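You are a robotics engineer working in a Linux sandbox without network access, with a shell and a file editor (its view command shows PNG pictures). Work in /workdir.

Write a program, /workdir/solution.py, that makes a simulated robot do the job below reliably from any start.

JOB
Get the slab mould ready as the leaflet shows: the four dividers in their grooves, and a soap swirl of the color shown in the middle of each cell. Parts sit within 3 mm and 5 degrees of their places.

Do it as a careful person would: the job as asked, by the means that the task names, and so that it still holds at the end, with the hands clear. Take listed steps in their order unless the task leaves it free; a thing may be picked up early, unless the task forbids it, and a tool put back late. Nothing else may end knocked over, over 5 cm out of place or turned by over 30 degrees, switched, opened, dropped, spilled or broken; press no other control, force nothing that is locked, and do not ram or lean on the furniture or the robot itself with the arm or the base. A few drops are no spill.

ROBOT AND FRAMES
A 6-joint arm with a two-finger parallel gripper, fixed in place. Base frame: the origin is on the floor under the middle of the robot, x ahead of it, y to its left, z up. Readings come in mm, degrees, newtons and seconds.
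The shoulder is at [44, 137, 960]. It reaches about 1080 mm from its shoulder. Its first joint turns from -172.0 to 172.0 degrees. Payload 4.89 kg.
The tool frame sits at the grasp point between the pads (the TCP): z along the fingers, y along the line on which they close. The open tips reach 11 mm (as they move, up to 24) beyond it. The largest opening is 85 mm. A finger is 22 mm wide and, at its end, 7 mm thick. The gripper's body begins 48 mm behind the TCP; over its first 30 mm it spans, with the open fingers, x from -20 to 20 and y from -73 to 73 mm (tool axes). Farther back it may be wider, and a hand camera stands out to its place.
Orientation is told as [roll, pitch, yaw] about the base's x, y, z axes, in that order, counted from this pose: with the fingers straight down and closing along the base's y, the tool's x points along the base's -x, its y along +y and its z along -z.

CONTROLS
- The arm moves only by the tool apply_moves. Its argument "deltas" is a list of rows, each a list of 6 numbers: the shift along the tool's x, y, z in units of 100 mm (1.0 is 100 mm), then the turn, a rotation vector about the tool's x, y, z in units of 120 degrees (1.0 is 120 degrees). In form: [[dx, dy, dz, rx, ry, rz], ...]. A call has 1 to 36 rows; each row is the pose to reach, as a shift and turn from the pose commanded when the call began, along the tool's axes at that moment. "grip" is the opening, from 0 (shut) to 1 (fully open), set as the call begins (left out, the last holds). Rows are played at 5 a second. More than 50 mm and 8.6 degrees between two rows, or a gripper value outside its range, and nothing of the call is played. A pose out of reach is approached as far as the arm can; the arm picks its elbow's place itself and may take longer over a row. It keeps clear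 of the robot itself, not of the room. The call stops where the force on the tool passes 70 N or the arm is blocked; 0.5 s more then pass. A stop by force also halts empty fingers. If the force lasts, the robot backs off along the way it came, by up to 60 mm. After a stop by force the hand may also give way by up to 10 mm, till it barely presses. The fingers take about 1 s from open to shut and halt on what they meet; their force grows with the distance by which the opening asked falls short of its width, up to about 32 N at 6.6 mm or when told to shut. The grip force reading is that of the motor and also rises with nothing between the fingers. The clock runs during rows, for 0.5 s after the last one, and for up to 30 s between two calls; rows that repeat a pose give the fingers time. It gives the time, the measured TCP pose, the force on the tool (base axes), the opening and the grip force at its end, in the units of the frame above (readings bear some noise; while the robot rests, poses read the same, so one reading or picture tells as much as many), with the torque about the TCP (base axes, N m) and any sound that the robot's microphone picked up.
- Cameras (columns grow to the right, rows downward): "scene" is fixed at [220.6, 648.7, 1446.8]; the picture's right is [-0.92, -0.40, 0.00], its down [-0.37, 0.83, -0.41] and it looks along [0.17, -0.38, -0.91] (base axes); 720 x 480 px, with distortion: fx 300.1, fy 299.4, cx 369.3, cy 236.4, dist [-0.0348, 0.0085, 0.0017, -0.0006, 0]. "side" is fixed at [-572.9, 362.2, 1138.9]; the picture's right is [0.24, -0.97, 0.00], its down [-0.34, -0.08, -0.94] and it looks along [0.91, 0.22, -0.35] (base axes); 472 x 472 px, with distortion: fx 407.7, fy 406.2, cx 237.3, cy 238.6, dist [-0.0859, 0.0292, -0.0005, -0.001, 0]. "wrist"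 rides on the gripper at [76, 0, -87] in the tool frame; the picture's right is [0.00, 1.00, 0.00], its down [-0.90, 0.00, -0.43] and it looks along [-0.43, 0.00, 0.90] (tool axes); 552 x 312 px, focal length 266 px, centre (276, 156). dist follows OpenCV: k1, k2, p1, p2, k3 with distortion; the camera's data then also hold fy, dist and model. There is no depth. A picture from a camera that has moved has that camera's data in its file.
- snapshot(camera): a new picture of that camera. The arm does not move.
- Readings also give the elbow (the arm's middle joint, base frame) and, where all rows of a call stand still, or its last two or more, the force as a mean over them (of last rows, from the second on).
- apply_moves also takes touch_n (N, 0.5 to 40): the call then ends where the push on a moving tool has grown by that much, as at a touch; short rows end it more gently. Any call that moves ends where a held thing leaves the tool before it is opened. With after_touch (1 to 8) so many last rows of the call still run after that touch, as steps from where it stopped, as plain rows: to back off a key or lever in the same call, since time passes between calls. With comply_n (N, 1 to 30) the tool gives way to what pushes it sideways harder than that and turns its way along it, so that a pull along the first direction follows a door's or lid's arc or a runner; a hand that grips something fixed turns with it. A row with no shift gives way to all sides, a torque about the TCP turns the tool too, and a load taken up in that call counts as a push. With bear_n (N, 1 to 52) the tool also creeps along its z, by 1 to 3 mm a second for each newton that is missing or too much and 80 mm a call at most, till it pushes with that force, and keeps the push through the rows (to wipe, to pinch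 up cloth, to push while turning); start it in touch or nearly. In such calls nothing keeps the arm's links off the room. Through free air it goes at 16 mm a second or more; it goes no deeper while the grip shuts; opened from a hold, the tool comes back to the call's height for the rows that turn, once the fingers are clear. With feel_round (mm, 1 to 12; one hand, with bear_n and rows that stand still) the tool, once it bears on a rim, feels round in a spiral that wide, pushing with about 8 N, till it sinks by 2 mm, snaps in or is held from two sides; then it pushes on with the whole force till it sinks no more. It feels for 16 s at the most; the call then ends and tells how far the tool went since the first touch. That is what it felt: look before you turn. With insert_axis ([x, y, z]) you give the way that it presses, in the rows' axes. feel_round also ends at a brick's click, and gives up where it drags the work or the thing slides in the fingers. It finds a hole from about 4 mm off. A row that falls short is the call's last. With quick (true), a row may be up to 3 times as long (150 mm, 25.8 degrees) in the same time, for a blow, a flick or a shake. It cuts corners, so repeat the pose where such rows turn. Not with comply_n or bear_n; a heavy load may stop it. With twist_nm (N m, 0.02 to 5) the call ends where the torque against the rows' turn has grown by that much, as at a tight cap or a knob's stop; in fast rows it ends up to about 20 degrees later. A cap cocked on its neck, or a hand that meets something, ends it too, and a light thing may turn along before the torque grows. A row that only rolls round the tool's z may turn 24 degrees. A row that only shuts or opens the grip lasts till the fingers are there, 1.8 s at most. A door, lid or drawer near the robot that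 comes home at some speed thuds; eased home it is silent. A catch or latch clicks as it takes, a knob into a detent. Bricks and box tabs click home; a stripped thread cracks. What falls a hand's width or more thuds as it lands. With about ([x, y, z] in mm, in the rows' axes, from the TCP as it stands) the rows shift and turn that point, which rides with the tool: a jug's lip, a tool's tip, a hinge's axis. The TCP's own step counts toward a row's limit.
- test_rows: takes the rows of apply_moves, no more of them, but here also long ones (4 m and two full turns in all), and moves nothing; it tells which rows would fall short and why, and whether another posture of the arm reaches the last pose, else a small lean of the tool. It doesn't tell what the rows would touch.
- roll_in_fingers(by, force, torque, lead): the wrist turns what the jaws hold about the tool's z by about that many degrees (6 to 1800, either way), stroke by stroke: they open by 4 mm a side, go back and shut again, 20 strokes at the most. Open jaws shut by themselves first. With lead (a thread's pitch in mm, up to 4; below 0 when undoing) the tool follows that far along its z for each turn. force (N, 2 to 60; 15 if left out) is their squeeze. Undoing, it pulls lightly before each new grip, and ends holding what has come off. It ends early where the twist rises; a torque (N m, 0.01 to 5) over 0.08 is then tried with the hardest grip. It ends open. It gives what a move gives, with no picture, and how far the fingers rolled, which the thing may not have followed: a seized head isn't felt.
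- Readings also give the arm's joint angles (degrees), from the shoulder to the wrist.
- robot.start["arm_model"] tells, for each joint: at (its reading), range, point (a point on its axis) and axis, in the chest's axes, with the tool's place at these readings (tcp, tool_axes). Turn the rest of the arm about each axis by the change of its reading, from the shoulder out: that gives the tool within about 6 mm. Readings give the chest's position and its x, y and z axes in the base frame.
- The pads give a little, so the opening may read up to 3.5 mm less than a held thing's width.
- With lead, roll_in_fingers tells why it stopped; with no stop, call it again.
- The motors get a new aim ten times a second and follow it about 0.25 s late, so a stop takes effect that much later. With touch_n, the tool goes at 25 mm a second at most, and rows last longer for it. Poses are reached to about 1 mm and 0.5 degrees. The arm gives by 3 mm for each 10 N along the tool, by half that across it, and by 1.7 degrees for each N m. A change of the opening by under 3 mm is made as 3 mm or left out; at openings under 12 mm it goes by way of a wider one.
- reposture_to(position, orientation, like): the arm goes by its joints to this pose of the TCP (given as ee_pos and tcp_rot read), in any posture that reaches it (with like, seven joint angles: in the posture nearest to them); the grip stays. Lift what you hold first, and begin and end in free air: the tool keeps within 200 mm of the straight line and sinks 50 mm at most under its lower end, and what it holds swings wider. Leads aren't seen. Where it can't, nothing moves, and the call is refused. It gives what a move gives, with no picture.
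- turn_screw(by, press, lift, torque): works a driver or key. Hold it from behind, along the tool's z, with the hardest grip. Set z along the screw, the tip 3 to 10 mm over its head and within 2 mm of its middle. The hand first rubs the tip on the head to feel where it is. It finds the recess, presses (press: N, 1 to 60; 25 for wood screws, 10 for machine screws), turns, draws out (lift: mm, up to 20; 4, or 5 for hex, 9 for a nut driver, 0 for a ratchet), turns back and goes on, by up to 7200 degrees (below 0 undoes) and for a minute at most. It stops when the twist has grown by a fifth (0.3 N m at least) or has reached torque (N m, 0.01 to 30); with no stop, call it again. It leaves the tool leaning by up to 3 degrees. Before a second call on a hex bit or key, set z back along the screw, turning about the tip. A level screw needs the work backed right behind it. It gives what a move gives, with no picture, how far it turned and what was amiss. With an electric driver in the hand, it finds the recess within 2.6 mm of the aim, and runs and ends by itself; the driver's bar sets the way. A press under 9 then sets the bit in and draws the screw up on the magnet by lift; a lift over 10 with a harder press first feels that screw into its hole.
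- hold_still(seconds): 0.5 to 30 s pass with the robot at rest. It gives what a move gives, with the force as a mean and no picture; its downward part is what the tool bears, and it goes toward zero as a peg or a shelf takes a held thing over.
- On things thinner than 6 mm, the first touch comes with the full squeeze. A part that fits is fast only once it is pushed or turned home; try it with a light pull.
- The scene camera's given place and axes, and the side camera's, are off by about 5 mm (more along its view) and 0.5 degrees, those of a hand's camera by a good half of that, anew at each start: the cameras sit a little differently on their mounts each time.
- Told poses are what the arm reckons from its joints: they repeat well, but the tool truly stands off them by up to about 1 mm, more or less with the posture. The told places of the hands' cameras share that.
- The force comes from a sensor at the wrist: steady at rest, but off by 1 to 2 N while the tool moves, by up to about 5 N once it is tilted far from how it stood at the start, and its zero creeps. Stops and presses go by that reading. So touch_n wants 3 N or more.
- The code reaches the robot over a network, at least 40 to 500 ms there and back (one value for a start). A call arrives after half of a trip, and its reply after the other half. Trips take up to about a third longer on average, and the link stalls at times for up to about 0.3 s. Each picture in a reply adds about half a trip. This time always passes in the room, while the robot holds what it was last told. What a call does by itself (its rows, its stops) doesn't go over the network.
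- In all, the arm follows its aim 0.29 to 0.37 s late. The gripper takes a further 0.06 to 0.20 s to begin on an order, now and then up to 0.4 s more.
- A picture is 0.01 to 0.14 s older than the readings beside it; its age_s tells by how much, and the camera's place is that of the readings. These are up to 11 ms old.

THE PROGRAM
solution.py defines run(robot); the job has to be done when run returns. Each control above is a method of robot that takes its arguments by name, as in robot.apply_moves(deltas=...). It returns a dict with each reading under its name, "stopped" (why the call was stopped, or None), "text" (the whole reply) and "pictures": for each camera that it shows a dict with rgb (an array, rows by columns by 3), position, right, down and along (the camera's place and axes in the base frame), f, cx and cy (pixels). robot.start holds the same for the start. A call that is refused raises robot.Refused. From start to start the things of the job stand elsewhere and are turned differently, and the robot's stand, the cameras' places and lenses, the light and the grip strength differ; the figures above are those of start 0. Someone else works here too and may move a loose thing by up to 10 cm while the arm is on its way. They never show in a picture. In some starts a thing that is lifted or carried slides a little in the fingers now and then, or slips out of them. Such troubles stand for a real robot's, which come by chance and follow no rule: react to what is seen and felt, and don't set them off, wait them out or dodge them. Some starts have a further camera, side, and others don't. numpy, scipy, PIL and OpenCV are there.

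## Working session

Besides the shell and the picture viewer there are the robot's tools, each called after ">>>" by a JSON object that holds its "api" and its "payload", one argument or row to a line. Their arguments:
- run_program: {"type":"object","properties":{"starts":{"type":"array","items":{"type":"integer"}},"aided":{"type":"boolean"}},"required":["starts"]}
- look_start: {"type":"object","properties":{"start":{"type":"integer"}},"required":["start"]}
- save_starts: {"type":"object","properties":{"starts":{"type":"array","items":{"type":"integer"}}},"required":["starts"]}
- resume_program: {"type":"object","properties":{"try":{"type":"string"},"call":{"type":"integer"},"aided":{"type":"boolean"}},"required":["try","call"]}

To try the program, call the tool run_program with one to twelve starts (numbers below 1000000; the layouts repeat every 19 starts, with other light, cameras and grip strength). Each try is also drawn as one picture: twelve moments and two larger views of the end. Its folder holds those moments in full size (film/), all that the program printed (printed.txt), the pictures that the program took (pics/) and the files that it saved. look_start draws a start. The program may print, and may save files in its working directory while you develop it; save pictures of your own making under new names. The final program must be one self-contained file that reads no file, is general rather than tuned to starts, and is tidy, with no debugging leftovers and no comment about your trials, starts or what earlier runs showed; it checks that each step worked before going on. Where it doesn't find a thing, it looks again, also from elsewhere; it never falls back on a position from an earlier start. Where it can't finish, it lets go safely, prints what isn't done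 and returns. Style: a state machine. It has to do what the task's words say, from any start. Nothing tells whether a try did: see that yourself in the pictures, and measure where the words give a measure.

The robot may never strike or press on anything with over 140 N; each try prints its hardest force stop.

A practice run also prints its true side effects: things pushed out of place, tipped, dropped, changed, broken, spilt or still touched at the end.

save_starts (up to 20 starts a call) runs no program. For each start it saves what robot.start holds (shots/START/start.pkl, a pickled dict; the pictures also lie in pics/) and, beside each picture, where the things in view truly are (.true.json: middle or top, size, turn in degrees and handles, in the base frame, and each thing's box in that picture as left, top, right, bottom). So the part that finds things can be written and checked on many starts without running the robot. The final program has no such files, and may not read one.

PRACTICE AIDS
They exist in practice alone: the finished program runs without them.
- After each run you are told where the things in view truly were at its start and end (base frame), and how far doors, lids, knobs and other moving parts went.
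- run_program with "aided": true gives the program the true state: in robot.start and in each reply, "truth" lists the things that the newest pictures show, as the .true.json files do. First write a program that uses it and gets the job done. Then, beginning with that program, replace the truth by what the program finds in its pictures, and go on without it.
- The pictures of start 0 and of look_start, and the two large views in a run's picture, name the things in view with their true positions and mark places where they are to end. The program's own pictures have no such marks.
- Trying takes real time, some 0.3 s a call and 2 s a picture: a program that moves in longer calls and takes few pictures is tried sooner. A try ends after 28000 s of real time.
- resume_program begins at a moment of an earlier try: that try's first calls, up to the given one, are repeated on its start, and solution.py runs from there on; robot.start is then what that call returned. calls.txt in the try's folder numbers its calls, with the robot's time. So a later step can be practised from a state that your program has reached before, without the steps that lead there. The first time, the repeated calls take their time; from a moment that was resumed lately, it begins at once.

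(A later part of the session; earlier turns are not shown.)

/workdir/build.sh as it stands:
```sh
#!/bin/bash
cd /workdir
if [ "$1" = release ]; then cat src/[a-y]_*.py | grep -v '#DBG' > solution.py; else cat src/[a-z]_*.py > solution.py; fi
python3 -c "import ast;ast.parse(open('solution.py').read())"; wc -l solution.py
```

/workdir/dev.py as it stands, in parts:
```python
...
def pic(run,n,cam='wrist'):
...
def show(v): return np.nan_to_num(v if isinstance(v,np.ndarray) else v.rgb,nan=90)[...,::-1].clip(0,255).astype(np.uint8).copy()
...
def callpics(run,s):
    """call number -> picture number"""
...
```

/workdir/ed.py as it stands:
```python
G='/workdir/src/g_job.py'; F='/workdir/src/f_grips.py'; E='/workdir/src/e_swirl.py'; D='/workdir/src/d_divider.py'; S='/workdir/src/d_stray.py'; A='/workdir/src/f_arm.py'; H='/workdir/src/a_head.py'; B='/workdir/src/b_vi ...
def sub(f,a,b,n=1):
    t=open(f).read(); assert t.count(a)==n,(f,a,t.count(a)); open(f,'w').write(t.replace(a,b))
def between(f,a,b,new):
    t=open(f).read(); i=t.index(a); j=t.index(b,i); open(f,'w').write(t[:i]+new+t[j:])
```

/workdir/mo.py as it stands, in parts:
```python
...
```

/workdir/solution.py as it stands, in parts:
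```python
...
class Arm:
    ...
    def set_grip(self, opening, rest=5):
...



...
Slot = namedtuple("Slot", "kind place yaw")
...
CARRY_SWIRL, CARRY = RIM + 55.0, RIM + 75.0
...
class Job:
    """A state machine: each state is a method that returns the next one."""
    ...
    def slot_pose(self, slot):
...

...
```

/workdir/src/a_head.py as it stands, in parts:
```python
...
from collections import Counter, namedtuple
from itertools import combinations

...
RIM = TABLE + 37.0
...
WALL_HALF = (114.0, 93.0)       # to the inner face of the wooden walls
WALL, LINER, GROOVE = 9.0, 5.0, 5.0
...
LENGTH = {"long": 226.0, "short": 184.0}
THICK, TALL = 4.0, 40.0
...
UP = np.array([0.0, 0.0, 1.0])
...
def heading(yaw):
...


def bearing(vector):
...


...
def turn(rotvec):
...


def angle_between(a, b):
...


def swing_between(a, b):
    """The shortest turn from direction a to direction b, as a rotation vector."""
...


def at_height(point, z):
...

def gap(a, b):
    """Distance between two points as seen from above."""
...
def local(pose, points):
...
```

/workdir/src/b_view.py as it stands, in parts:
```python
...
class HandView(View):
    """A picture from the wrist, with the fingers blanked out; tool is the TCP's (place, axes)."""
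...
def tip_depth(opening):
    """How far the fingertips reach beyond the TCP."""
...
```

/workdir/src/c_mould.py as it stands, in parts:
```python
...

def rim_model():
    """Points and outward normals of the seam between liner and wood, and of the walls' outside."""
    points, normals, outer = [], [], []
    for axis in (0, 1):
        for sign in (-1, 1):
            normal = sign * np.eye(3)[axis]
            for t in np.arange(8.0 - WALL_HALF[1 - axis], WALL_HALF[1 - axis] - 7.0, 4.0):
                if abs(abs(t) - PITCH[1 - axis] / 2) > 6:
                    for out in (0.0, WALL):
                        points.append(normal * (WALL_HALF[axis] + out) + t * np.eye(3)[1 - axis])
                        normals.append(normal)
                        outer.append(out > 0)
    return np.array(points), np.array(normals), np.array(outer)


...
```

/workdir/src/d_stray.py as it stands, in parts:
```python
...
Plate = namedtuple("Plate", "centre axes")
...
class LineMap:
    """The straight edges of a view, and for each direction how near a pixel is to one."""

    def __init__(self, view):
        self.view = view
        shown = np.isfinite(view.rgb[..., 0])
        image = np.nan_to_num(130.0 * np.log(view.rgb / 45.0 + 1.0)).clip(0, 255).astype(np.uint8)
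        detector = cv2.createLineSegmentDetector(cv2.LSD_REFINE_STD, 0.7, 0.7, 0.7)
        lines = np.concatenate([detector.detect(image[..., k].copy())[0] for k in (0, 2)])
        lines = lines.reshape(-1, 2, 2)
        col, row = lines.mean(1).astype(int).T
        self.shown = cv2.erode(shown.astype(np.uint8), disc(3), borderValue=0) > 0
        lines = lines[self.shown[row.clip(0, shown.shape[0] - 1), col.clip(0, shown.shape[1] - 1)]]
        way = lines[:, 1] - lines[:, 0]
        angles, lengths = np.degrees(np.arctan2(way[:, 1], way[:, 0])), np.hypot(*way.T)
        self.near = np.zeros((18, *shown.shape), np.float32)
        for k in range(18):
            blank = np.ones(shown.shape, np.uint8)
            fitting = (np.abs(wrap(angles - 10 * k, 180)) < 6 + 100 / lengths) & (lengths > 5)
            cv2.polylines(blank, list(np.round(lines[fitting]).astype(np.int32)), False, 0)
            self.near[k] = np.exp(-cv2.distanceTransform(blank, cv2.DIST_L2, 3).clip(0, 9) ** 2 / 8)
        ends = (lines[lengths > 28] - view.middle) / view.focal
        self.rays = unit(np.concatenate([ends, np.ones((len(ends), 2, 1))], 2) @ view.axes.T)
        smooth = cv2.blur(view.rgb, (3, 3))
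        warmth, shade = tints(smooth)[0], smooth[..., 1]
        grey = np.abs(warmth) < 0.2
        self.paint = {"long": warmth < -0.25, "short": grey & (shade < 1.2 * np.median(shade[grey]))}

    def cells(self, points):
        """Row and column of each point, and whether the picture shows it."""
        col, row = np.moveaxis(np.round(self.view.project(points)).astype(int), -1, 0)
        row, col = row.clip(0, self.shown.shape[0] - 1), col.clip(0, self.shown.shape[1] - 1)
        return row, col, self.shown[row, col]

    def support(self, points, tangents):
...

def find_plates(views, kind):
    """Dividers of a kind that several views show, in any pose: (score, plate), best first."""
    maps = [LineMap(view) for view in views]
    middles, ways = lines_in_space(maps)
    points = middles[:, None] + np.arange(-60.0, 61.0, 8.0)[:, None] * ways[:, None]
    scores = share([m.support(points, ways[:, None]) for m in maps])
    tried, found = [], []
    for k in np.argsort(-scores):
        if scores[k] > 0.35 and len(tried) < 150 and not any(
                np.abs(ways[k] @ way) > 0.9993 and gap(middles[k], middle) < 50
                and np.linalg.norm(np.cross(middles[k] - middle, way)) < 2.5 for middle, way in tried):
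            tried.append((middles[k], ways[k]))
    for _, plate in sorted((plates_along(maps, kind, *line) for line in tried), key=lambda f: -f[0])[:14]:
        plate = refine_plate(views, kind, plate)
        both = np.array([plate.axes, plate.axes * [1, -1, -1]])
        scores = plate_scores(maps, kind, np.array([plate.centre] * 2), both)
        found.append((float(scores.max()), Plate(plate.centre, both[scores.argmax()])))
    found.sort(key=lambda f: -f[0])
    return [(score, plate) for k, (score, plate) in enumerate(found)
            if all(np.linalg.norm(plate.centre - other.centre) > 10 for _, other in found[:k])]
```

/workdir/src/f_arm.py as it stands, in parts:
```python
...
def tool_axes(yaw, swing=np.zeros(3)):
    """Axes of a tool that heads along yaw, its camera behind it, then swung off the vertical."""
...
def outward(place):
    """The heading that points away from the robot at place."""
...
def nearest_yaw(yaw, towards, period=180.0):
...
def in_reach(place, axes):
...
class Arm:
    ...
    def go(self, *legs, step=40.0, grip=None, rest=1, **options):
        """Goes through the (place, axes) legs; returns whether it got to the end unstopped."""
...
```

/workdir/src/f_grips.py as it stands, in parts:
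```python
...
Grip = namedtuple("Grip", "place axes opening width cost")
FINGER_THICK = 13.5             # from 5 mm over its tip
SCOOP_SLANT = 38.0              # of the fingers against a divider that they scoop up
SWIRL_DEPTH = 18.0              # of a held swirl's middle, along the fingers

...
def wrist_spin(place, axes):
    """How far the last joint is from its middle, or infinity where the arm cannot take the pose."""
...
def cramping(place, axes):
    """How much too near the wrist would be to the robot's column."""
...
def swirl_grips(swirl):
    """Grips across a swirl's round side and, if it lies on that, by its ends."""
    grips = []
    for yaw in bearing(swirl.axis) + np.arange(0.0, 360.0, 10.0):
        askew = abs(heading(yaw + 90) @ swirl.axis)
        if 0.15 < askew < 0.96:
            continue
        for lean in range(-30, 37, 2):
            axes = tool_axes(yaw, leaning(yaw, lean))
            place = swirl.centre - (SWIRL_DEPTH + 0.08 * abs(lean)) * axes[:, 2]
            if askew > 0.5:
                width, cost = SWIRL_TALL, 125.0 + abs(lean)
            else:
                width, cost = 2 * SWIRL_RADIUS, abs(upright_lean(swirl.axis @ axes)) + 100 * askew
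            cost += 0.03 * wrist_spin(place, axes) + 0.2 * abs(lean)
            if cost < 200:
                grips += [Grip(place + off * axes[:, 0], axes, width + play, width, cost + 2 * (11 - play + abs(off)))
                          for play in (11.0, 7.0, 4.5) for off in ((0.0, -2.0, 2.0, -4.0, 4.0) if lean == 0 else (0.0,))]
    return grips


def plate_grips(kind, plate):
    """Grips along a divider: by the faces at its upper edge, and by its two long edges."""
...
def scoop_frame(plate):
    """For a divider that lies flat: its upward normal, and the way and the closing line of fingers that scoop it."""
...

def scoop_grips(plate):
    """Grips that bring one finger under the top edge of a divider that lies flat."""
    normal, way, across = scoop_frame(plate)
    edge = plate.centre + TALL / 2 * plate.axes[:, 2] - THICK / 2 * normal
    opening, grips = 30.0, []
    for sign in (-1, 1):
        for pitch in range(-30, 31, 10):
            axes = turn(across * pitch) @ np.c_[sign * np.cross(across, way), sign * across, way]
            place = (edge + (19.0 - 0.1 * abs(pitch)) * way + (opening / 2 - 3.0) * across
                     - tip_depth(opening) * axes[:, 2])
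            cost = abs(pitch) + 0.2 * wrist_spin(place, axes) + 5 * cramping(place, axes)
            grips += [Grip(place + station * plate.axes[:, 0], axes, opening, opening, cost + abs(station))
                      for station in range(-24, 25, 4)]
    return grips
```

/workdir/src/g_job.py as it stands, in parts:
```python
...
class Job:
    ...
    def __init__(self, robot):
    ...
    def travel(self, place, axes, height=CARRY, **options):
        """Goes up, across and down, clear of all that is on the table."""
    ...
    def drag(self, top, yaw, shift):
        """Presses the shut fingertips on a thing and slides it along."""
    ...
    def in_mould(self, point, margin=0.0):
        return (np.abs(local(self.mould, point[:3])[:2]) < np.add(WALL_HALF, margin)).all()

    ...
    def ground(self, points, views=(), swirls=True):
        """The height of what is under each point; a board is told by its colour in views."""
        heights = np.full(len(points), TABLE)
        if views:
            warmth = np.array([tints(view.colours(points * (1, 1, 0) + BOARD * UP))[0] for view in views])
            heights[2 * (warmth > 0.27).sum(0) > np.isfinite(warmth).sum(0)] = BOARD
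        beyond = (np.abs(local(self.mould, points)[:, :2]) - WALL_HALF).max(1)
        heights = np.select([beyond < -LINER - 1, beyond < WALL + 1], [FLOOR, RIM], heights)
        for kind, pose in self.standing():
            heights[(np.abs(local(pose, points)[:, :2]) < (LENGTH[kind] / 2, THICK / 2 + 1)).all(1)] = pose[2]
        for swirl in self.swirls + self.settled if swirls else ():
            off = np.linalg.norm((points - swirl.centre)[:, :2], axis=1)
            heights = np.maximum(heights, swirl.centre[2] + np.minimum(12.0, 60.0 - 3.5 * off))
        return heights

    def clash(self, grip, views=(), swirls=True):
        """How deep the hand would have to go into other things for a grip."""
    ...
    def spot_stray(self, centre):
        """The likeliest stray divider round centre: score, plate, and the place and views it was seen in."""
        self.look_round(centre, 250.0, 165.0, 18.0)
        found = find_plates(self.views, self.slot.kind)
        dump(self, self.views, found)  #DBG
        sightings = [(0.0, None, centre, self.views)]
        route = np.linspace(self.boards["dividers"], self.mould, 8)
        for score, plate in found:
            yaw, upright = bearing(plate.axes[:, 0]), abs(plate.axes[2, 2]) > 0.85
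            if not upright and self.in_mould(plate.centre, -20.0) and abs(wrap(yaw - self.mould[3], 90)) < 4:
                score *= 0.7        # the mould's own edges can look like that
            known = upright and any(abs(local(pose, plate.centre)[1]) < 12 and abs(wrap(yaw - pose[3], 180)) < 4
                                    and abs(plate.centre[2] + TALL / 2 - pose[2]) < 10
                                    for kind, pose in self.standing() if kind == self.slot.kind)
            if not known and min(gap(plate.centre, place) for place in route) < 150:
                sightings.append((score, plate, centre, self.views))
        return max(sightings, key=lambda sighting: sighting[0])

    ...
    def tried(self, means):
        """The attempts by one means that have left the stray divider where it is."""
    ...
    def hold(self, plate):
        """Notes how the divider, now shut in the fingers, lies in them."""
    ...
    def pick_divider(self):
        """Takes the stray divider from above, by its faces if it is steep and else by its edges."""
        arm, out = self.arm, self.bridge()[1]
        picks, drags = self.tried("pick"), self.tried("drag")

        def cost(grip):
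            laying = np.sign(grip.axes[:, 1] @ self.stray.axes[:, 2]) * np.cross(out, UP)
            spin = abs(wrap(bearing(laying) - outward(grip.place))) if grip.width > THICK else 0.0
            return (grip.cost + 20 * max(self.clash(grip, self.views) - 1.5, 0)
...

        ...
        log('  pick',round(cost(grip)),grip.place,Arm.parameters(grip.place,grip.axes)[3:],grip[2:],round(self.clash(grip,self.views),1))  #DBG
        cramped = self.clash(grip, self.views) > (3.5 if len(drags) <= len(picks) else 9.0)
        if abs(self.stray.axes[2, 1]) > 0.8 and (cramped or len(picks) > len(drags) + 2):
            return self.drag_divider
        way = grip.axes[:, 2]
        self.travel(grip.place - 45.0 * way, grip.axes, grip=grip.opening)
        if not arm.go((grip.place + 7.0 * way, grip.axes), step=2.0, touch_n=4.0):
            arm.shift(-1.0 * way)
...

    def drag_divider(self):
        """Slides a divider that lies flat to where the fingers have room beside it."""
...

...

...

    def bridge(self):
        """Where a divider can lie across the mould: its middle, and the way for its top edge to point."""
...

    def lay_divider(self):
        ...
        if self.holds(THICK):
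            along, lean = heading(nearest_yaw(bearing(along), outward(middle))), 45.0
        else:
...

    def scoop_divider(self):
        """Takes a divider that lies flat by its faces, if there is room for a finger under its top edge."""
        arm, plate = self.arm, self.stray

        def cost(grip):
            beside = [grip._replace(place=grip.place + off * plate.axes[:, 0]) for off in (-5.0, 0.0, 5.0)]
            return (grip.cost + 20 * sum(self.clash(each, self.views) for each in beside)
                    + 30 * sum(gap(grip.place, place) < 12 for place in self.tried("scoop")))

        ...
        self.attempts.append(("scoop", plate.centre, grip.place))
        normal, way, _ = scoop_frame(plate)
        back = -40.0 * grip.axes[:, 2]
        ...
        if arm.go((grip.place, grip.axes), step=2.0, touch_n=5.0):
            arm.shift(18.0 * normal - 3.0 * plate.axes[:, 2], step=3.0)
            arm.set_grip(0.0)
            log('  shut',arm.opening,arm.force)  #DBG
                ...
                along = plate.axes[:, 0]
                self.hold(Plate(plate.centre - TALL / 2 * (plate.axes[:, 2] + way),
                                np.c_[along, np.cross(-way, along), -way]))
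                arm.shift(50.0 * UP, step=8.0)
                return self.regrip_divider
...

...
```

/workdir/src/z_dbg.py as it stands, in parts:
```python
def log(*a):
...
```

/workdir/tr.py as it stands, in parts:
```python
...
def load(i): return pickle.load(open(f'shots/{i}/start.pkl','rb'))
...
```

```bash
cd /workdir; cat > t_rg.py <<'E'
import sys
from dev import *
# pictures during the n-th regrip of a run
r,s=int(sys.argv[1]),int(sys.argv[2])
L=open(f'runs/{r:03d}_start{s}/log.txt').read().split('\n')
st=[(l.split()[1],float(l.split()[2])) for l in L if l.startswith('STATE')]
m,_,_=callpics(r,s)
calls=[(int(l.split()[0]),float(l.split()[1])) for l in open(f'runs/{r:03d}_start{s}/calls.txt') if 'snapshot' in l]
out=[]
for k,(n,t) in enumerate(st[:-1]):
    if n in sys.argv[3].split(',') and float(sys.argv[4])<=t<=float(sys.argv[5]):
        ps=[m[c] for c,tc in calls if t<tc<=st[k+1][1]+0.01]; print(n,t,ps); out+=ps
ims=[pic((r,s),n)['rgb'][...,::-1] for n in out[:int(sys.argv[6]) if len(sys.argv)>6 else 6]]
if len(ims)%2: ims.append(ims[0]*0)
cv2.imwrite('v/show.png',np.vstack([np.hstack(ims[i:i+2]) for i in range(0,len(ims),2)]))
E
grep -E "STATE regrip" runs/024_start0/log.txt runs/024_start3/log.txt; python3 t_rg.py 24 3 regrip_divider 400 2000 4; cp v/show.png v/show1.png; python3 t_rg.py 24 0 regrip_divider,carry_divider 380 480 8
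```

```text
runs/024_start0/log.txt:STATE regrip_divider 160.3
runs/024_start0/log.txt:STATE regrip_divider 291.1
runs/024_start0/log.txt:STATE regrip_divider 330.9
runs/024_start0/log.txt:STATE regrip_divider 454.1
runs/024_start0/log.txt:STATE regrip_divider 469.6
runs/024_start3/log.txt:STATE regrip_divider 106.0
runs/024_start3/log.txt:STATE regrip_divider 230.4
runs/024_start3/log.txt:STATE regrip_divider 313.8
runs/024_start3/log.txt:STATE regrip_divider 488.1
regrip_divider 488.1 [252, 254, 260, 262, 264]
carry_divider 387.6 []
regrip_divider 454.1 [238]
carry_divider 466.4 []
carry_divider 468.3 [243]
regrip_divider 469.6 [245, 247, 251, 253, 255]
```

View /workdir/v/show1.png

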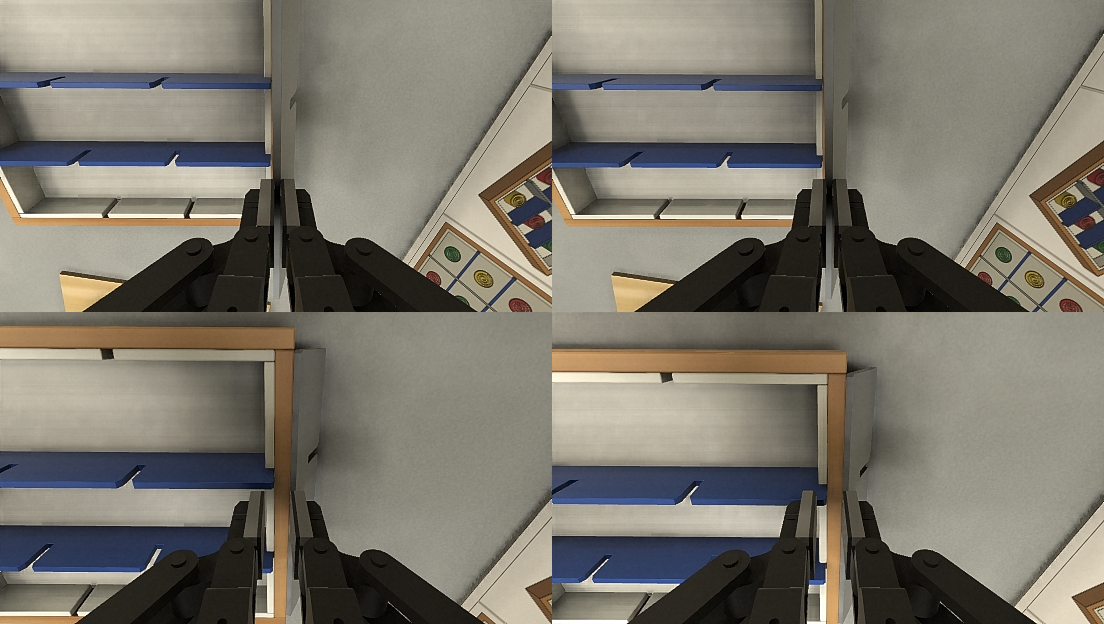

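View /workdir/v/show.png

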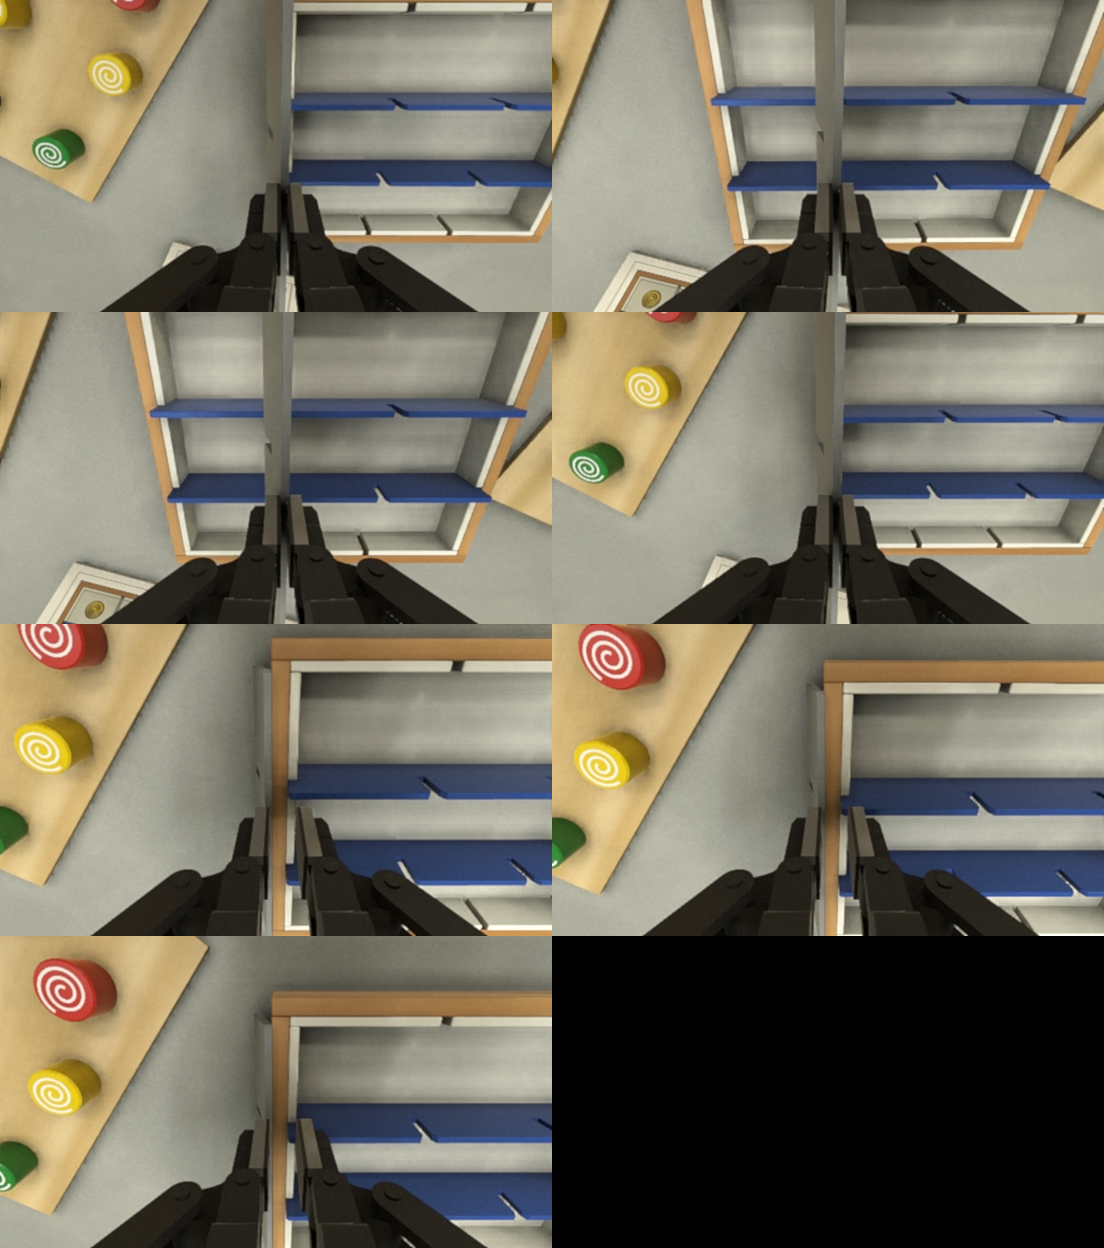

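```bash
cd /workdir; grep -A7 "STATE regrip_divider 454.1" runs/024_start0/log.txt | cut -c1-200; for s in 0 3 7 11; do echo == $s; grep -E "DROP|scoop [0-9]{1,2} |shut|stood|astride" runs/024_start$s/log.txt | cut -c1-90 | grep -v "astride.*786" | head -40; done
```

```text
STATE regrip_divider 454.1
  stood [  0.   0. -15.]
STATE carry_divider 466.4
  MOULD MOVED [264.6 641.4 776.8  13.2] [257.5 639.7 776.9  13. ]
STATE carry_divider 468.3
  carried [-0.4  0.   3.2] None [(array([-3. , -4.5, 38.7]), 13)]
STATE regrip_divider 469.6
  stood [-0. -0. -5.]
== 0
DROP long 0.27
  shut 40.5
  scoop 5 [252.  624.7 788.8] [ 12.  -50.2   0.  103.4] 0.0
  shut 4.1 [ 2.  -0.8  0.9]
  stood [-0.   0.   4.7]
  astride [242.6 736.2 817.1  13.1] [244.4 736.3 817.1  12.8]
DROP long 0.69
  scoop 11 [112.9 594.8 781.7] [-39.8 -41.4   0.   31. ] 0.0
  shut 4.1 [ 3.   0.8 -2.3]
  stood [0. 0. 8.]
  astride [289.4 550.9 814.   13.2] [285.  549.2 814.   13. ]
  stood [ 0.  -0.  -3.4]
  astride [286.6 546.5 817.2  13.1] [290.2 547.2 817.2  12.9]
DROP short 0.85
  scoop 11 [239.7 633.8 803.6] [-13.8  55.4   0.  104.4] 0.0
  shut 4.4 [ 4.   2.8 -0.1]
  stood [  0.   0. -15.]
  stood [-0. -0. -5.]
  astride [373.  666.7 817.  103. ] None
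  astride [373.  666.7 817.  103. ] None
  astride [373.  666.7 817.  103. ] None
  shut 0.0
== 3
DROP long 0.57
  shut 3.9
  stood [-0.  -0.   0.3]
  astride [365.1 644.2 817.   99.4] [364.9 643.8 817.   99.8]
DROP long 0.29
  shut 3.9
  stood [ 0.  -0.   0.1]
  astride [172.8 612.3 817.1  99.5] [172.7 612.2 817.1  99.5]
  shut 3.9
  stood [ 0.   0.  -0.5]
  astride [173.2 613.3 817.   99.4] [173.2 613.  817.   99.4]
DROP short 0.5
  shut 40.0
  scoop 19 [273.2 614.  806.2] [45.8  7.6  0.   9.5] 0.0
  shut 3.9 [ 0.  -0.8 -1.4]
  stood [ -0.1   2.1 -12.1]
  astride [249.  745.5 818.    9.6] None
  astride [249.  745.5 818.    9.6] None
  astride [249.  745.5 818.    9.6] None
== 7
DROP long 0.93
  shut 4.1
  stood [-0.   0.  -0.2]
  astride [703.  238.9 817.   29.9] [702.6 239.6 817.   30.1]
DROP long 0.76
  shut 40.0
  scoop 30 [642.9 319.5 799.6] [ 22.6 -47.5   0.  -56.8] 0.0
  shut 4.1 [ 3.5 -0.4  4.8]
  stood [-0.   0.1  4.2]
  astride [606.5 407.6 817.   29.9] [605.7 408.7 817.   29.9]
DROP short 0.29
  shut 40.0
  scoop 27 [638.8 315.1 801.7] [ 28.4 -49.3   0.  -60.4] 0.0
  shut 4.1 [ 3.6 -0.4  5.5]
  stood [0.  0.  5.5]
  astride [757.1 382.3 816.8 -60.1] [756.9 383.1 816.8 -60.1]
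DROP short 0.53
  shut 40.0
  scoop 27 [641.1 317.  804.4] [ 24.  -42.    0.  -60.4] 0.0
  shut 4.1 [ 4.  -0.2  7.4]
  stood [-0.   0.   4.2]
  astride [551.6 264.2 816.9 -60.1] [551.8 265.4 816.9 -60.1]
== 11
DROP long 0.44
  shut 4.1
  stood [-0.  -0.  -0.2]
  astride [393.2 693.4 817.   96.9] [393.4 692.6 817.   96.6]
DROP long 0.52
  shut 40.0
  scoop 23 [294.2 665.6 799.9] [52.1  1.8  0.  10.3] 0.0
  shut 4.1 [ 1.3 -1.1  0. ]
  stood [-0.1  0.   5.7]
  astride [199.5 670.2 816.7  97. ] [199.8 668.3 816.7  97.1]
  scoop 54 [ 61.7 683.6 772.7] [20.2 42.4  0.  63.4] 0.906024487983359
  shut 40.0
  scoop 20 [300.  665.1 804. ] [50.   5.8  0.   7.2] 0.0
  shut 4.1 [ 0.4 -1.1  1.5]
  stood [0.  0.  6.7]
  astride [282.  799.4 816.4   7. ] [280.9 799.5 816.4   7. ]
DROP short 0.63
  shut 40.0
  scoop 20 [297.8 665.3 802.9] [57.3  6.7  0.   6.7] 0.0
  shut 4.1 [ 1.  -1.5 -1.4]
  stood [0.  0.  7.2]
  astride [311.  563.7 816.8   7. ] [311.4 563.9 816.8   6.8]
```

```bash
cd /workdir; cat t_stray.py; ls runs/*/drop*.pkl | cut -d/ -f2 | uniq -c; nproc
```

```text
from dev import *
from multiprocessing import Pool
def one(a):
    f,key=a
    r=pickle.load(open(f,'rb'))
    if not r[key]: return ''
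    views=[HandView(p,r['mount'],r['balance'],0,4) for p in r[key]]
    found=find_plates(views,r['kind'])
    T=[t for t in r['truth'] if t['name']==r['kind']+' divider']
    s=f"{f[5:-4].replace('start','').replace('drop','')} {key[0]} {r['kind'][0]}"; x=0
    for sc,p in found[:4]:
        t=min(T,key=lambda t:np.linalg.norm(t['centre']-p.centre)); e=np.linalg.norm(t['centre']-p.centre)
        if e<12: s+=f" |{sc:.2f} e{e:.0f} {angle_between(p.axes[:,2],UP):.0f}/{t['tilt']}"
        elif not x: s+=f" |x{sc:.2f}"; x=1
    return s
if __name__=='__main__':
    if len(sys.argv)>1: fs=sorted(sum((glob.glob(a) for a in sys.argv[1:]),[]))
    else: fs=sorted(glob.glob('runs/009_start*/drop*.pkl'))+[f'runs/013_start13/drop{k:02d}.pkl' for k in (0,4,5,6,7,9,10,11,12,13,14,15,16,17,19,21)]+[f'runs/013_start15/drop{k:02d}.pkl' for k in (2,5)]
    with Pool(2) as P:
        for s in P.map(one,[(f,k) for f in fs for k in ('far','near')]):
            if s: print(s)
      2 009_start10
      2 009_start11
      2 009_start13
      2 009_start14
      2 009_start16
      2 009_start9
     30 013_start13
     17 013_start15
      3 014_start5
    116 019_start4
     31 019_start9
     14 022_start20
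     23 023_start0
     32 023_start3
     21 023_start7
     68 024_start0
     18 024_start11
     28 024_start3
     14 024_start7
2
```

```bash
cd /workdir; cat > t_stray.py <<'E'
from dev import *
from multiprocessing import Pool
def one(f):
    r=pickle.load(open(f,'rb'))
    views=[HandView(p,r['mount'],r['balance'],0,4) for p in r['far']]
    found=find_plates(views,r['kind'],*([r['mould']] if find_plates.__code__.co_argcount>2 else []))
    T=[t for t in r['truth'] if t['name']==r['kind']+' divider']
    s=f"{f[5:-4].replace('start','').replace('drop','')} {r['kind'][0]}"; x=0
    for sc,p in found[:5]:
        t=min(T,key=lambda t:np.linalg.norm(t['centre']-p.centre)); e=np.linalg.norm(t['centre']-p.centre)
        if e<12: s+=f" |{sc:.2f} z{t['centre'][2]:.0f} e{e:.0f} {angle_between(p.axes[:,2],UP):.0f}/{t['tilt']}"
        elif not x and gap(p.centre,r['mould'])<230: s+=f" |x{sc:.2f}"; x=1
    return s
if __name__=='__main__':
    if len(sys.argv)>1: fs=sorted(sum((glob.glob(a) for a in sys.argv[1:]),[]))
    else: fs=[f'runs/024_start0/drop{k:02d}.pkl' for k in (5,6,7,8,10,13,14,31,47)]+[f'runs/024_start3/drop{k:02d}.pkl' for k in (6,8,9,10,11)]+[f'runs/023_start3/drop{k:02d}.pkl' for k in (12,16,17,18)]+[f'runs/024_start7/drop{k:02d}.pkl' for k in (0,6,7,9,11,13)]+[f'runs/024_start11/drop{k:02d}.pkl' for k in (8,10,12,15)]
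    with Pool(2) as P:
        for s in P.map(one,fs): print(s)
E
time python3 t_stray.py > v/before.txt
python3 - <<'E'
from ed import *
sub(D if 0 else S,"""    def __init__(self, view):
        self.view = view
""","""    def __init__(self, view, mould):
        self.view, self.mould = view, mould
""")
sub(S,"""        return row, col, self.shown[row, col]
""","""        return row, col, self.shown[row, col] & ~self.behind_wall(points)

    def behind_wall(self, points):
        rays = self.view.origin - points
        over = points + rays * np.maximum(RIM - points[..., 2:], 0) / rays[..., 2:]
        here, there = (beyond_wall(self.mould, places) for places in (points, over))
        return (here > WALL) & (there < WALL) | (here < -LINER) & (there > -LINER)
""")
sub(S,"def find_plates(views, kind):","def find_plates(views, kind, mould):")
sub(S,"maps = [LineMap(view) for view in views]","maps = [LineMap(view, mould) for view in views]")
sub(C,"def rim_model():",'''def beyond_wall(mould, points):
    """How far points are outside the inner faces of the mould's wooden walls, seen from above."""
    return (np.abs(local(mould, points)[..., :2]) - WALL_HALF).max(-1)


def rim_model():''')
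sub(G,"find_plates(self.views, self.slot.kind)","find_plates(self.views, self.slot.kind, self.mould)")
sub(G,"beyond = (np.abs(local(self.mould, points)[:, :2]) - WALL_HALF).max(1)","beyond = beyond_wall(self.mould, points)")
sub(G,"return (np.abs(local(self.mould, point[:3])[:2]) < np.add(WALL_HALF, margin)).all()","return beyond_wall(self.mould, point[:3]) < margin")
E
time python3 t_stray.py > v/after.txt; paste -d'\n' v/before.txt v/after.txt | cut -c1-130
```

```text
024_0/05 s |0.69 z793 e1 87/90 |x0.31
024_0/05 s |0.69 z793 e1 87/90 |x0.31
024_0/06 s |0.70 z793 e2 95/90 |x0.48
024_0/06 s |0.70 z793 e2 95/90 |x0.48
024_0/07 s |x0.37
024_0/07 s |0.51 z760 e6 6/11
024_0/08 s |x0.36
024_0/08 s |x0.35
024_0/10 s |0.39 z760 e8 8/11 |x0.33
024_0/10 s |0.55 z760 e3 12/11 |x0.23
024_0/13 s |x0.37
024_0/13 s |x0.37
024_0/14 s |x0.32
024_0/14 s |x0.33
024_0/31 s |0.49 z771 e7 170/0 |x0.32
024_0/31 s |0.49 z771 e7 170/0 |x0.32
024_0/47 s |0.41 z771 e3 7/0 |x0.40 |0.36 z760 e4 11/11
024_0/47 s |0.48 z760 e3 11/11 |0.41 z771 e3 7/0 |x0.38
024_3/06 s |0.71 z748 e2 91/90 |x0.30
024_3/06 s |0.71 z748 e2 91/90 |x0.36
024_3/08 s |0.71 z793 e2 84/90 |x0.32
024_3/08 s |0.71 z793 e2 84/90 |x0.31
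024_3/09 s |0.52 z759 e4 37/25 |x0.32
024_3/09 s |0.58 z759 e2 21/25 |x0.32
024_3/10 s |0.57 z759 e2 36/25 |x0.35
024_3/10 s |0.56 z759 e0 24/25 |x0.35
024_3/11 s |0.54 z759 e3 28/26 |x0.32
024_3/11 s |0.56 z759 e2 26/26 |x0.32
023_3/12 l |0.63 z742 e2 85/90 |0.60 z771 e1 1/0
023_3/12 l |0.76 z742 e2 90/90 |0.61 z771 e1 1/0
023_3/16 l |0.60 z771 e1 1/0 |0.23 z760 e11 11/0
023_3/16 l |0.61 z771 e1 1/0 |0.39 z760 e1 1/0
023_3/17 l |0.59 z771 e1 0/0
023_3/17 l |0.59 z771 e1 0/0
023_3/18 l |0.65 z760 e1 1/0 |x0.50
023_3/18 l |0.65 z760 e1 1/0 |x0.50
024_7/00 l |0.69 z785 e1 7/7 |x0.04
024_7/00 l |0.69 z785 e1 7/7 |x0.04
024_7/06 s |0.73 z757 e2 82/86 |0.45 z766 e7 4/0
024_7/06 s |0.73 z757 e2 82/86 |0.45 z766 e7 4/0
024_7/07 s |0.74 z757 e2 82/86 |0.42 z766 e1 6/0
024_7/07 s |0.74 z757 e2 82/86 |0.42 z766 e1 6/0
024_7/09 s |0.72 z793 e0 95/90 |x0.33
024_7/09 s |0.72 z793 e0 95/90 |x0.29
024_7/11 s |0.72 z757 e2 104/98 |x0.25
024_7/11 s |0.72 z757 e2 104/98 |x0.25
024_7/13 s |0.74 z793 e1 86/90 |x0.32 |0.30 z771 e6 12/0
024_7/13 s |0.74 z793 e1 86/90 |x0.34
024_11/08 s |0.65 z793 e1 88/90 |x0.29
024_11/08 s |0.65 z793 e1 88/90 |x0.32
024_11/10 s |0.68 z793 e3 95/90 |0.31 z766 e1 6/0 |x0.26
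024_11/10 s |0.68 z793 e3 95/90 |0.31 z766 e1 6/0 |x0.26
024_11/12 s |0.60 z747 e1 89/95 |0.37 z771 e1 0/0 |x0.34
024_11/12 s |0.69 z747 e1 89/95 |0.39 z771 e1 0/0 |x0.34
024_11/15 s |0.68 z793 e2 96/90 |x0.39
024_11/15 s |0.68 z793 e2 96/90 |x0.39
real	1m25.601s
user	2m29.015s
sys	0m0.297s

real	1m58.679s
user	3m27.096s
sys	0m0.340s
```

```bash
cd /workdir; python3 - <<'E'
from ed import *
between(F,"def scoop_grips(plate):","\x00" if 0 else "    return grips\n\x00"[:0]+"    normal, way, across = scoop_frame(plate)\n    edge","""def scoop_grips(plate):
    \"\"\"Grips that bring one finger under the top edge of a divider that lies flat, the deeper the better.\"\"\"
""")
t=open(F).read(); i=t.index("    opening, grips = 30.0, []")
t=t[:i]+'''    opening, grips = 40.0, []
    for sign, pitch, depth in product((-1, 1), range(-30, 31, 15), (21.0, 28.0)):
        axes = turn(across * pitch) @ np.c_[sign * np.cross(across, way), sign * across, way]
        place = (edge + (depth - 0.1 * abs(pitch)) * way + (opening / 2 - SCOOP_PLAY) * across
                 - tip_depth(opening) * axes[:, 2])
        cost = abs(pitch) + 0.2 * wrist_spin(place, axes) + 5 * cramping(place, axes) + 3 * (28.0 - depth)
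        grips += [Grip(place + station * plate.axes[:, 0], axes, opening, opening, cost + abs(station))
                  for station in range(-24, 25, 4)]
    return grips


def shoving_grips(kind, plate):
    """Places for the shut fingers beyond an end of a divider, each with the way in which to push."""
    rise = np.copysign(1, plate.axes[2, 2]) * plate.axes[:, 2]
    grips = []
    for sign, level, aside in product((-1, 1), (-16.0, -4.0, 6.0), range(-10, 11, 2)):
        way = heading(bearing(sign * plate.axes[:, 0]))
        tip = (plate.centre - sign * LENGTH[kind] / 2 * plate.axes[:, 0] + level * rise
               - (FINGER_THICK + 5.0) * way + aside * np.cross(UP, way))
        axes = tool_axes(nearest_yaw(bearing(way) + 90, outward(tip)))
        grips.append((Grip(tip + tip_depth(0.0) * UP, axes, 0.0, 0.0, abs(aside)), way))
    return grips
'''
open(F,'w').write(t)
sub(F,"SWIRL_DEPTH = 18.0 ","SCOOP_PLAY = 6.5                # between its edge and the finger that goes under it\nSWIRL_DEPTH = 18.0 ")
sub(H,"from itertools import combinations","from itertools import combinations, product")
sub(G,"""        picks, drags = self.tried("pick"), self.tried("drag")
""","""        picks, drags, shoves = (self.tried(means) for means in ("pick", "drag", "shove"))
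""")
between(G,"        cramped = self.clash(grip, self.views) >","        way = grip.axes[:, 2]\n","""        lead = len(picks) - len(drags) - len(shoves)
        if lead > 2 or self.clash(grip, self.views) > (3.5 if lead >= 0 else 9.0):
            flat = abs(self.stray.axes[2, 1]) > 0.8
            return self.drag_divider if flat and len(drags) <= len(shoves) else self.shove_divider
""")
between(G,"    def drag_divider(self):","    def bridge(self):",'''    def hindrance(self, shift):
        """How much speaks against sliding the stray divider by shift: things in its way, and the table's edge."""
        plate, half = self.stray, LENGTH[self.slot.kind] / 2
        outline = np.array(list(product(np.linspace(-half, half, 15), [0], (-17, 17)))) @ plate.axes.T + plate.centre
        swept = np.concatenate([outline + part * shift for part in np.linspace(0.0, 1.0, 6)])
        blocked = (self.ground(swept, self.views) - swept[:, 2] > 1.0).reshape(6, -1)
        return 300 * (blocked[1:] & ~blocked[0]).mean() + max(-shift @ heading(outward(plate.centre)) - 15, 0)

    def drag_divider(self):
        """Slides a divider that lies flat to where the fingers have room beside it."""
        plate, along = self.stray, bearing(self.stray.axes[:, 0])
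        grips = [grip._replace(opening=grip.opening + 10) for grip in plate_grips(self.slot.kind, plate)
                 if grip.width > THICK and grip.axes[:, 0] @ plate.axes[:, 0] > 0]
        grips = sorted(grips, key=lambda grip: grip.cost)[:20]

        def cost(shift):
            beside = [self.clash(grip._replace(place=grip.place + shift), self.views) for grip in grips]
            return (self.hindrance(shift) + 5 * np.mean(np.sort(beside)[:3]) + 0.1 * np.hypot(*shift[:2])
                    + 100 * sum(angle_between(shift, other) < 50 for other in self.tried("drag")))

        shift = min((far * heading(along + yaw) for far in (20, 40, 70, 100, 140) for yaw in range(0, 360, 15)), key=cost)
        self.drag(plate.centre + THICK / 2 * UP, nearest_yaw(along + 90, outward(plate.centre)), shift)
        self.attempts.append(("drag", plate.centre, shift))
        self.stray = Plate(plate.centre + shift, None)
        return self.seek_divider

    def shove_divider(self):
        """Pushes the divider along by one of its ends, till some of it is clear of what it lies against."""
        arm, plate, far = self.arm, self.stray, 70.0

        def cost(choice):
            grip, way = choice
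            path = [grip._replace(place=grip.place + part * far * way) for part in (0.0, 0.5, 1.0)]
            return (grip.cost + 0.3 * self.hindrance(far * way) + 10 * sum(self.clash(each, self.views) for each in path)
                    + 1e3 * (not in_reach(*grip[:2])) + 60 * sum(gap(grip.place, p) < 9 for p in self.tried("shove")))

        grip, way = min(shoving_grips(self.slot.kind, plate), key=cost)
        log('  shove',round(cost((grip,way))),grip.place,way,grip.cost)  #DBG
        self.attempts.append(("shove", plate.centre, grip.place))
        self.travel(grip.place + 45.0 * UP, grip.axes, grip=0.0)
        if not arm.go((grip.place, grip.axes), step=3.0, touch_n=4.0):
            arm.shift(1.5 * UP)
        if arm.place[2] < grip.place[2] + 4:
            arm.shift(far * way, step=4.0, touch_n=4.0)
            arm.shift(-4.0 * way)
        log('  shoved',arm.place-grip.place)  #DBG
        self.stray = Plate(plate.centre + at_height(arm.place - grip.place, 0.0), None)
        arm.shift(45.0 * UP, step=10.0)
        return self.seek_divider

''')
sub(G,"""            along, lean = heading(nearest_yaw(bearing(along), outward(middle))), 45.0""","""            along, lean = heading(nearest_yaw(bearing(along), outward(middle))), -45.0 * np.sign(self.held.axes[2, 2])""")
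sub(G,"""        arm, plate = self.arm, self.stray

        def cost(grip):
            beside""","""        arm, plate = self.arm, self.stray
        if abs(plate.axes[2, 2]) < 0.14 and plate.centre[2] > RIM - 3:      # on the mould it lies level
            plate = Plate(plate.centre, turn(swing_between(plate.axes[:, 2], plate.axes[:, 2] * (1, 1, 0))) @ plate.axes)

        def cost(grip):
            beside""")
sub(G,"normal, way, _ = scoop_frame(plate)","normal, way, across = scoop_frame(plate)")
sub(G,"            arm.shift(18.0 * normal - 3.0 * plate.axes[:, 2], step=3.0)\n","""            touching = grip.place + SCOOP_PLAY * across
            arm.go((touching, grip.axes), (touching + 13.0 * normal, grip.axes), step=2.5)
""")
sub(G,"""                self.hold(Plate(plate.centre - TALL / 2 * (plate.axes[:, 2] + way),
                                np.c_[along, np.cross(-way, along), -way]))
""","""                edge = plate.centre + TALL / 2 * plate.axes[:, 2]
                edge += arm.place - touching + (grip.opening / 2 - THICK / 2) * across
                self.hold(Plate(edge + TALL / 2 * way, np.c_[along, np.cross(-way, along), -way]))
""")
E
sed -n '/^def scoop_frame/,$p' src/f_grips.py | head -24; sed -n '/def scoop_divider/,/states: swirls/p' src/g_job.py; time python3 t_sc.py | head -8
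```

```text
def scoop_frame(plate):
    """For a divider that lies flat: its upward normal, and the way and the closing line of fingers that scoop it."""
    normal = plate.axes[:, 1] * np.sign(plate.axes[2, 1])
    slant = turn(np.cross(plate.axes[:, 2], normal) * SCOOP_SLANT)
    return normal, slant @ -plate.axes[:, 2], slant @ normal


def scoop_grips(plate):
    """Grips that bring one finger under the top edge of a divider that lies flat, the deeper the better."""
    normal, way, across = scoop_frame(plate)
    edge = plate.centre + TALL / 2 * plate.axes[:, 2] - THICK / 2 * normal
    opening, grips = 40.0, []
    for sign, pitch, depth in product((-1, 1), range(-30, 31, 15), (21.0, 28.0)):
        axes = turn(across * pitch) @ np.c_[sign * np.cross(across, way), sign * across, way]
        place = (edge + (depth - 0.1 * abs(pitch)) * way + (opening / 2 - SCOOP_PLAY) * across
                 - tip_depth(opening) * axes[:, 2])
        cost = abs(pitch) + 0.2 * wrist_spin(place, axes) + 5 * cramping(place, axes) + 3 * (28.0 - depth)
        grips += [Grip(place + station * plate.axes[:, 0], axes, opening, opening, cost + abs(station))
                  for station in range(-24, 25, 4)]
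    return grips


def shoving_grips(kind, plate):
    """Places for the shut fingers beyond an end of a divider, each with the way in which to push."""
    def scoop_divider(self):
        """Takes a divider that lies flat by its faces, if there is room for a finger under its top edge."""
        arm, plate = self.arm, self.stray
        if abs(plate.axes[2, 2]) < 0.14 and plate.centre[2] > RIM - 3:      # on the mould it lies level
            plate = Plate(plate.centre, turn(swing_between(plate.axes[:, 2], plate.axes[:, 2] * (1, 1, 0))) @ plate.axes)

        def cost(grip):
            beside = [grip._replace(place=grip.place + off * plate.axes[:, 0]) for off in (-5.0, 0.0, 5.0)]
            return (grip.cost + 20 * sum(self.clash(each, self.views) for each in beside)
                    + 30 * sum(gap(grip.place, place) < 12 for place in self.tried("scoop")))

        grip = min(scoop_grips(plate), key=cost)
        log('  scoop',round(min(cost(grip),9999)),grip.place,Arm.parameters(*grip[:2])[3:],self.clash(grip,self.views))  #DBG
        if cost(grip) > 150 or len(self.tried("scoop")) > 1:
            return self.pick_divider
        self.attempts.append(("scoop", plate.centre, grip.place))
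        normal, way, across = scoop_frame(plate)
        back = -40.0 * grip.axes[:, 2]
        self.travel(grip.place + back, grip.axes, grip=grip.opening)
        if arm.go((grip.place, grip.axes), step=2.0, touch_n=5.0):
            touching = grip.place + SCOOP_PLAY * across
            arm.go((touching, grip.axes), (touching + 13.0 * normal, grip.axes), step=2.5)
            arm.set_grip(0.0)
            log('  shut',arm.opening,arm.force)  #DBG
            if self.holds(THICK):
                along = plate.axes[:, 0]
                edge = plate.centre + TALL / 2 * plate.axes[:, 2]
                edge += arm.place - touching + (grip.opening / 2 - THICK / 2) * across
                self.hold(Plate(edge + TALL / 2 * way, np.c_[along, np.cross(-way, along), -way]))
                arm.shift(50.0 * UP, step=8.0)
                return self.regrip_divider
            arm.set_grip(grip.opening)
        arm.shift(back, step=8.0)
        return self.seek_divider

    # ---- states: swirls
 0 r 674 rel  -48 |   26/ 26 sp  27 cr  0 |   21/ 21 sp  25 cr  0 |   18/ 18 sp  27 cr  0 |   18/ 18 sp  27 cr  0
 1 r 749 rel  -39 |   29/ 29 sp  39 cr  0 |   23/ 23 sp  37 cr  0 |   20/ 20 sp  39 cr  0 |   20/ 20 sp  39 cr  0
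10 r 521 rel  -54 |   24/ 24 sp  14 cr  0 |   18/ 18 sp  12 cr  0 |   15/ 15 sp  14 cr  0 |   15/ 15 sp  14 cr  0
11 r 722 rel -143 |   29/ 29 sp  41 cr  0 |   24/ 24 sp  39 cr  0 |   20/ 20 sp  41 cr  0 |   20/ 20 sp  41 cr  0
12 r 643 rel  -53 |   25/ 25 sp  20 cr  0 |   19/ 19 sp  18 cr  0 |   16/ 16 sp  20 cr  0 |   16/ 16 sp  20 cr  0
13 r 599 rel -154 |   32/ 32 sp  53 cr  0 |   26/ 26 sp  51 cr  0 |   23/ 23 sp  52 cr  0 |   23/ 23 sp  52 cr  0
14 r 661 rel -115 |   22/ 22 sp   6 cr  0 |   17/ 17 sp   3 cr  0 |   13/ 13 sp   6 cr  0 |   13/ 13 sp   6 cr  0
15 r 532 rel  -51 |   25/ 25 sp  19 cr  0 |   19/ 19 sp  17 cr  0 |   16/ 16 sp  19 cr  0 |   16/ 16 sp  19 cr  0
real	0m39.219s
user	0m39.305s
sys	0m0.096s
```

```bash
cd /workdir; cat > x_lay.py <<'E'

class T(Job):
    """lays each divider on the bridge or drops it beside the wall"""
    def carry_divider(self):
        return self.drop() if self.tries['drops',self.slot]<N else Job.carry_divider(self)
    def line_up_divider(self):
        if self.tries['picking up a divider']: log('RECOVERED after',self.tries['picking up a divider'],'seeks'); self.tries['picking up a divider']=0
        if self.tries['drops',self.slot]<N: return self.drop()
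        return Job.line_up_divider(self)
    def choose_swirl(self): return None
    def drop(self):
        arm=self.arm; kind=self.slot.kind
        self.tries['drops',self.slot]+=1
        for k in list(self.tries):
            if isinstance(k,str): self.tries[k]=0
        if not hasattr(self,'rng'): self.rng=np.random.default_rng(int(abs(self.mould[0])*1e3)%1000+SEED)
        rng=self.rng; self.attempts=[]
        arm.go((at_height(arm.place,CARRY),arm.axes))
        if len(self.open_slots)%2==SEED%2:
            log('DROP lay',kind); return self.lay_divider
        r=local(self.mould,self.boards['dividers'][:3]); ax=int(abs(r[1])/93>abs(r[0])/114)
        p=np.zeros(3); p[ax]=np.sign(r[ax])*(WALL_HALF[ax]+WALL+rng.uniform(3,12)); p[1-ax]=rng.uniform(-25,25); p[2]=TALL+rng.uniform(-5,10)
        pose=self.slot_pose(Slot(kind,p,90*(1-ax)+rng.uniform(-1,1)))
        out=heading(self.mould[3]+90*ax)*np.sign(r[ax])
        axes=turn(np.cross(out,UP)*rng.uniform(0,12))@turn(UP*pose[3])@self.held.axes.T
        self.travel(pose[:3]-axes@self.held_top,axes,rest=2)
        arm.set_grip(30)
        log('DROP wall',kind,p)
        return self.recover
def run(robot):
    np.set_printoptions(precision=1,suppress=True,linewidth=170)
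    T(robot).run()
N=1; SEED=0
E
./build.sh; cat x_lay.py >> solution.py
```

```text
2045 solution.py
```

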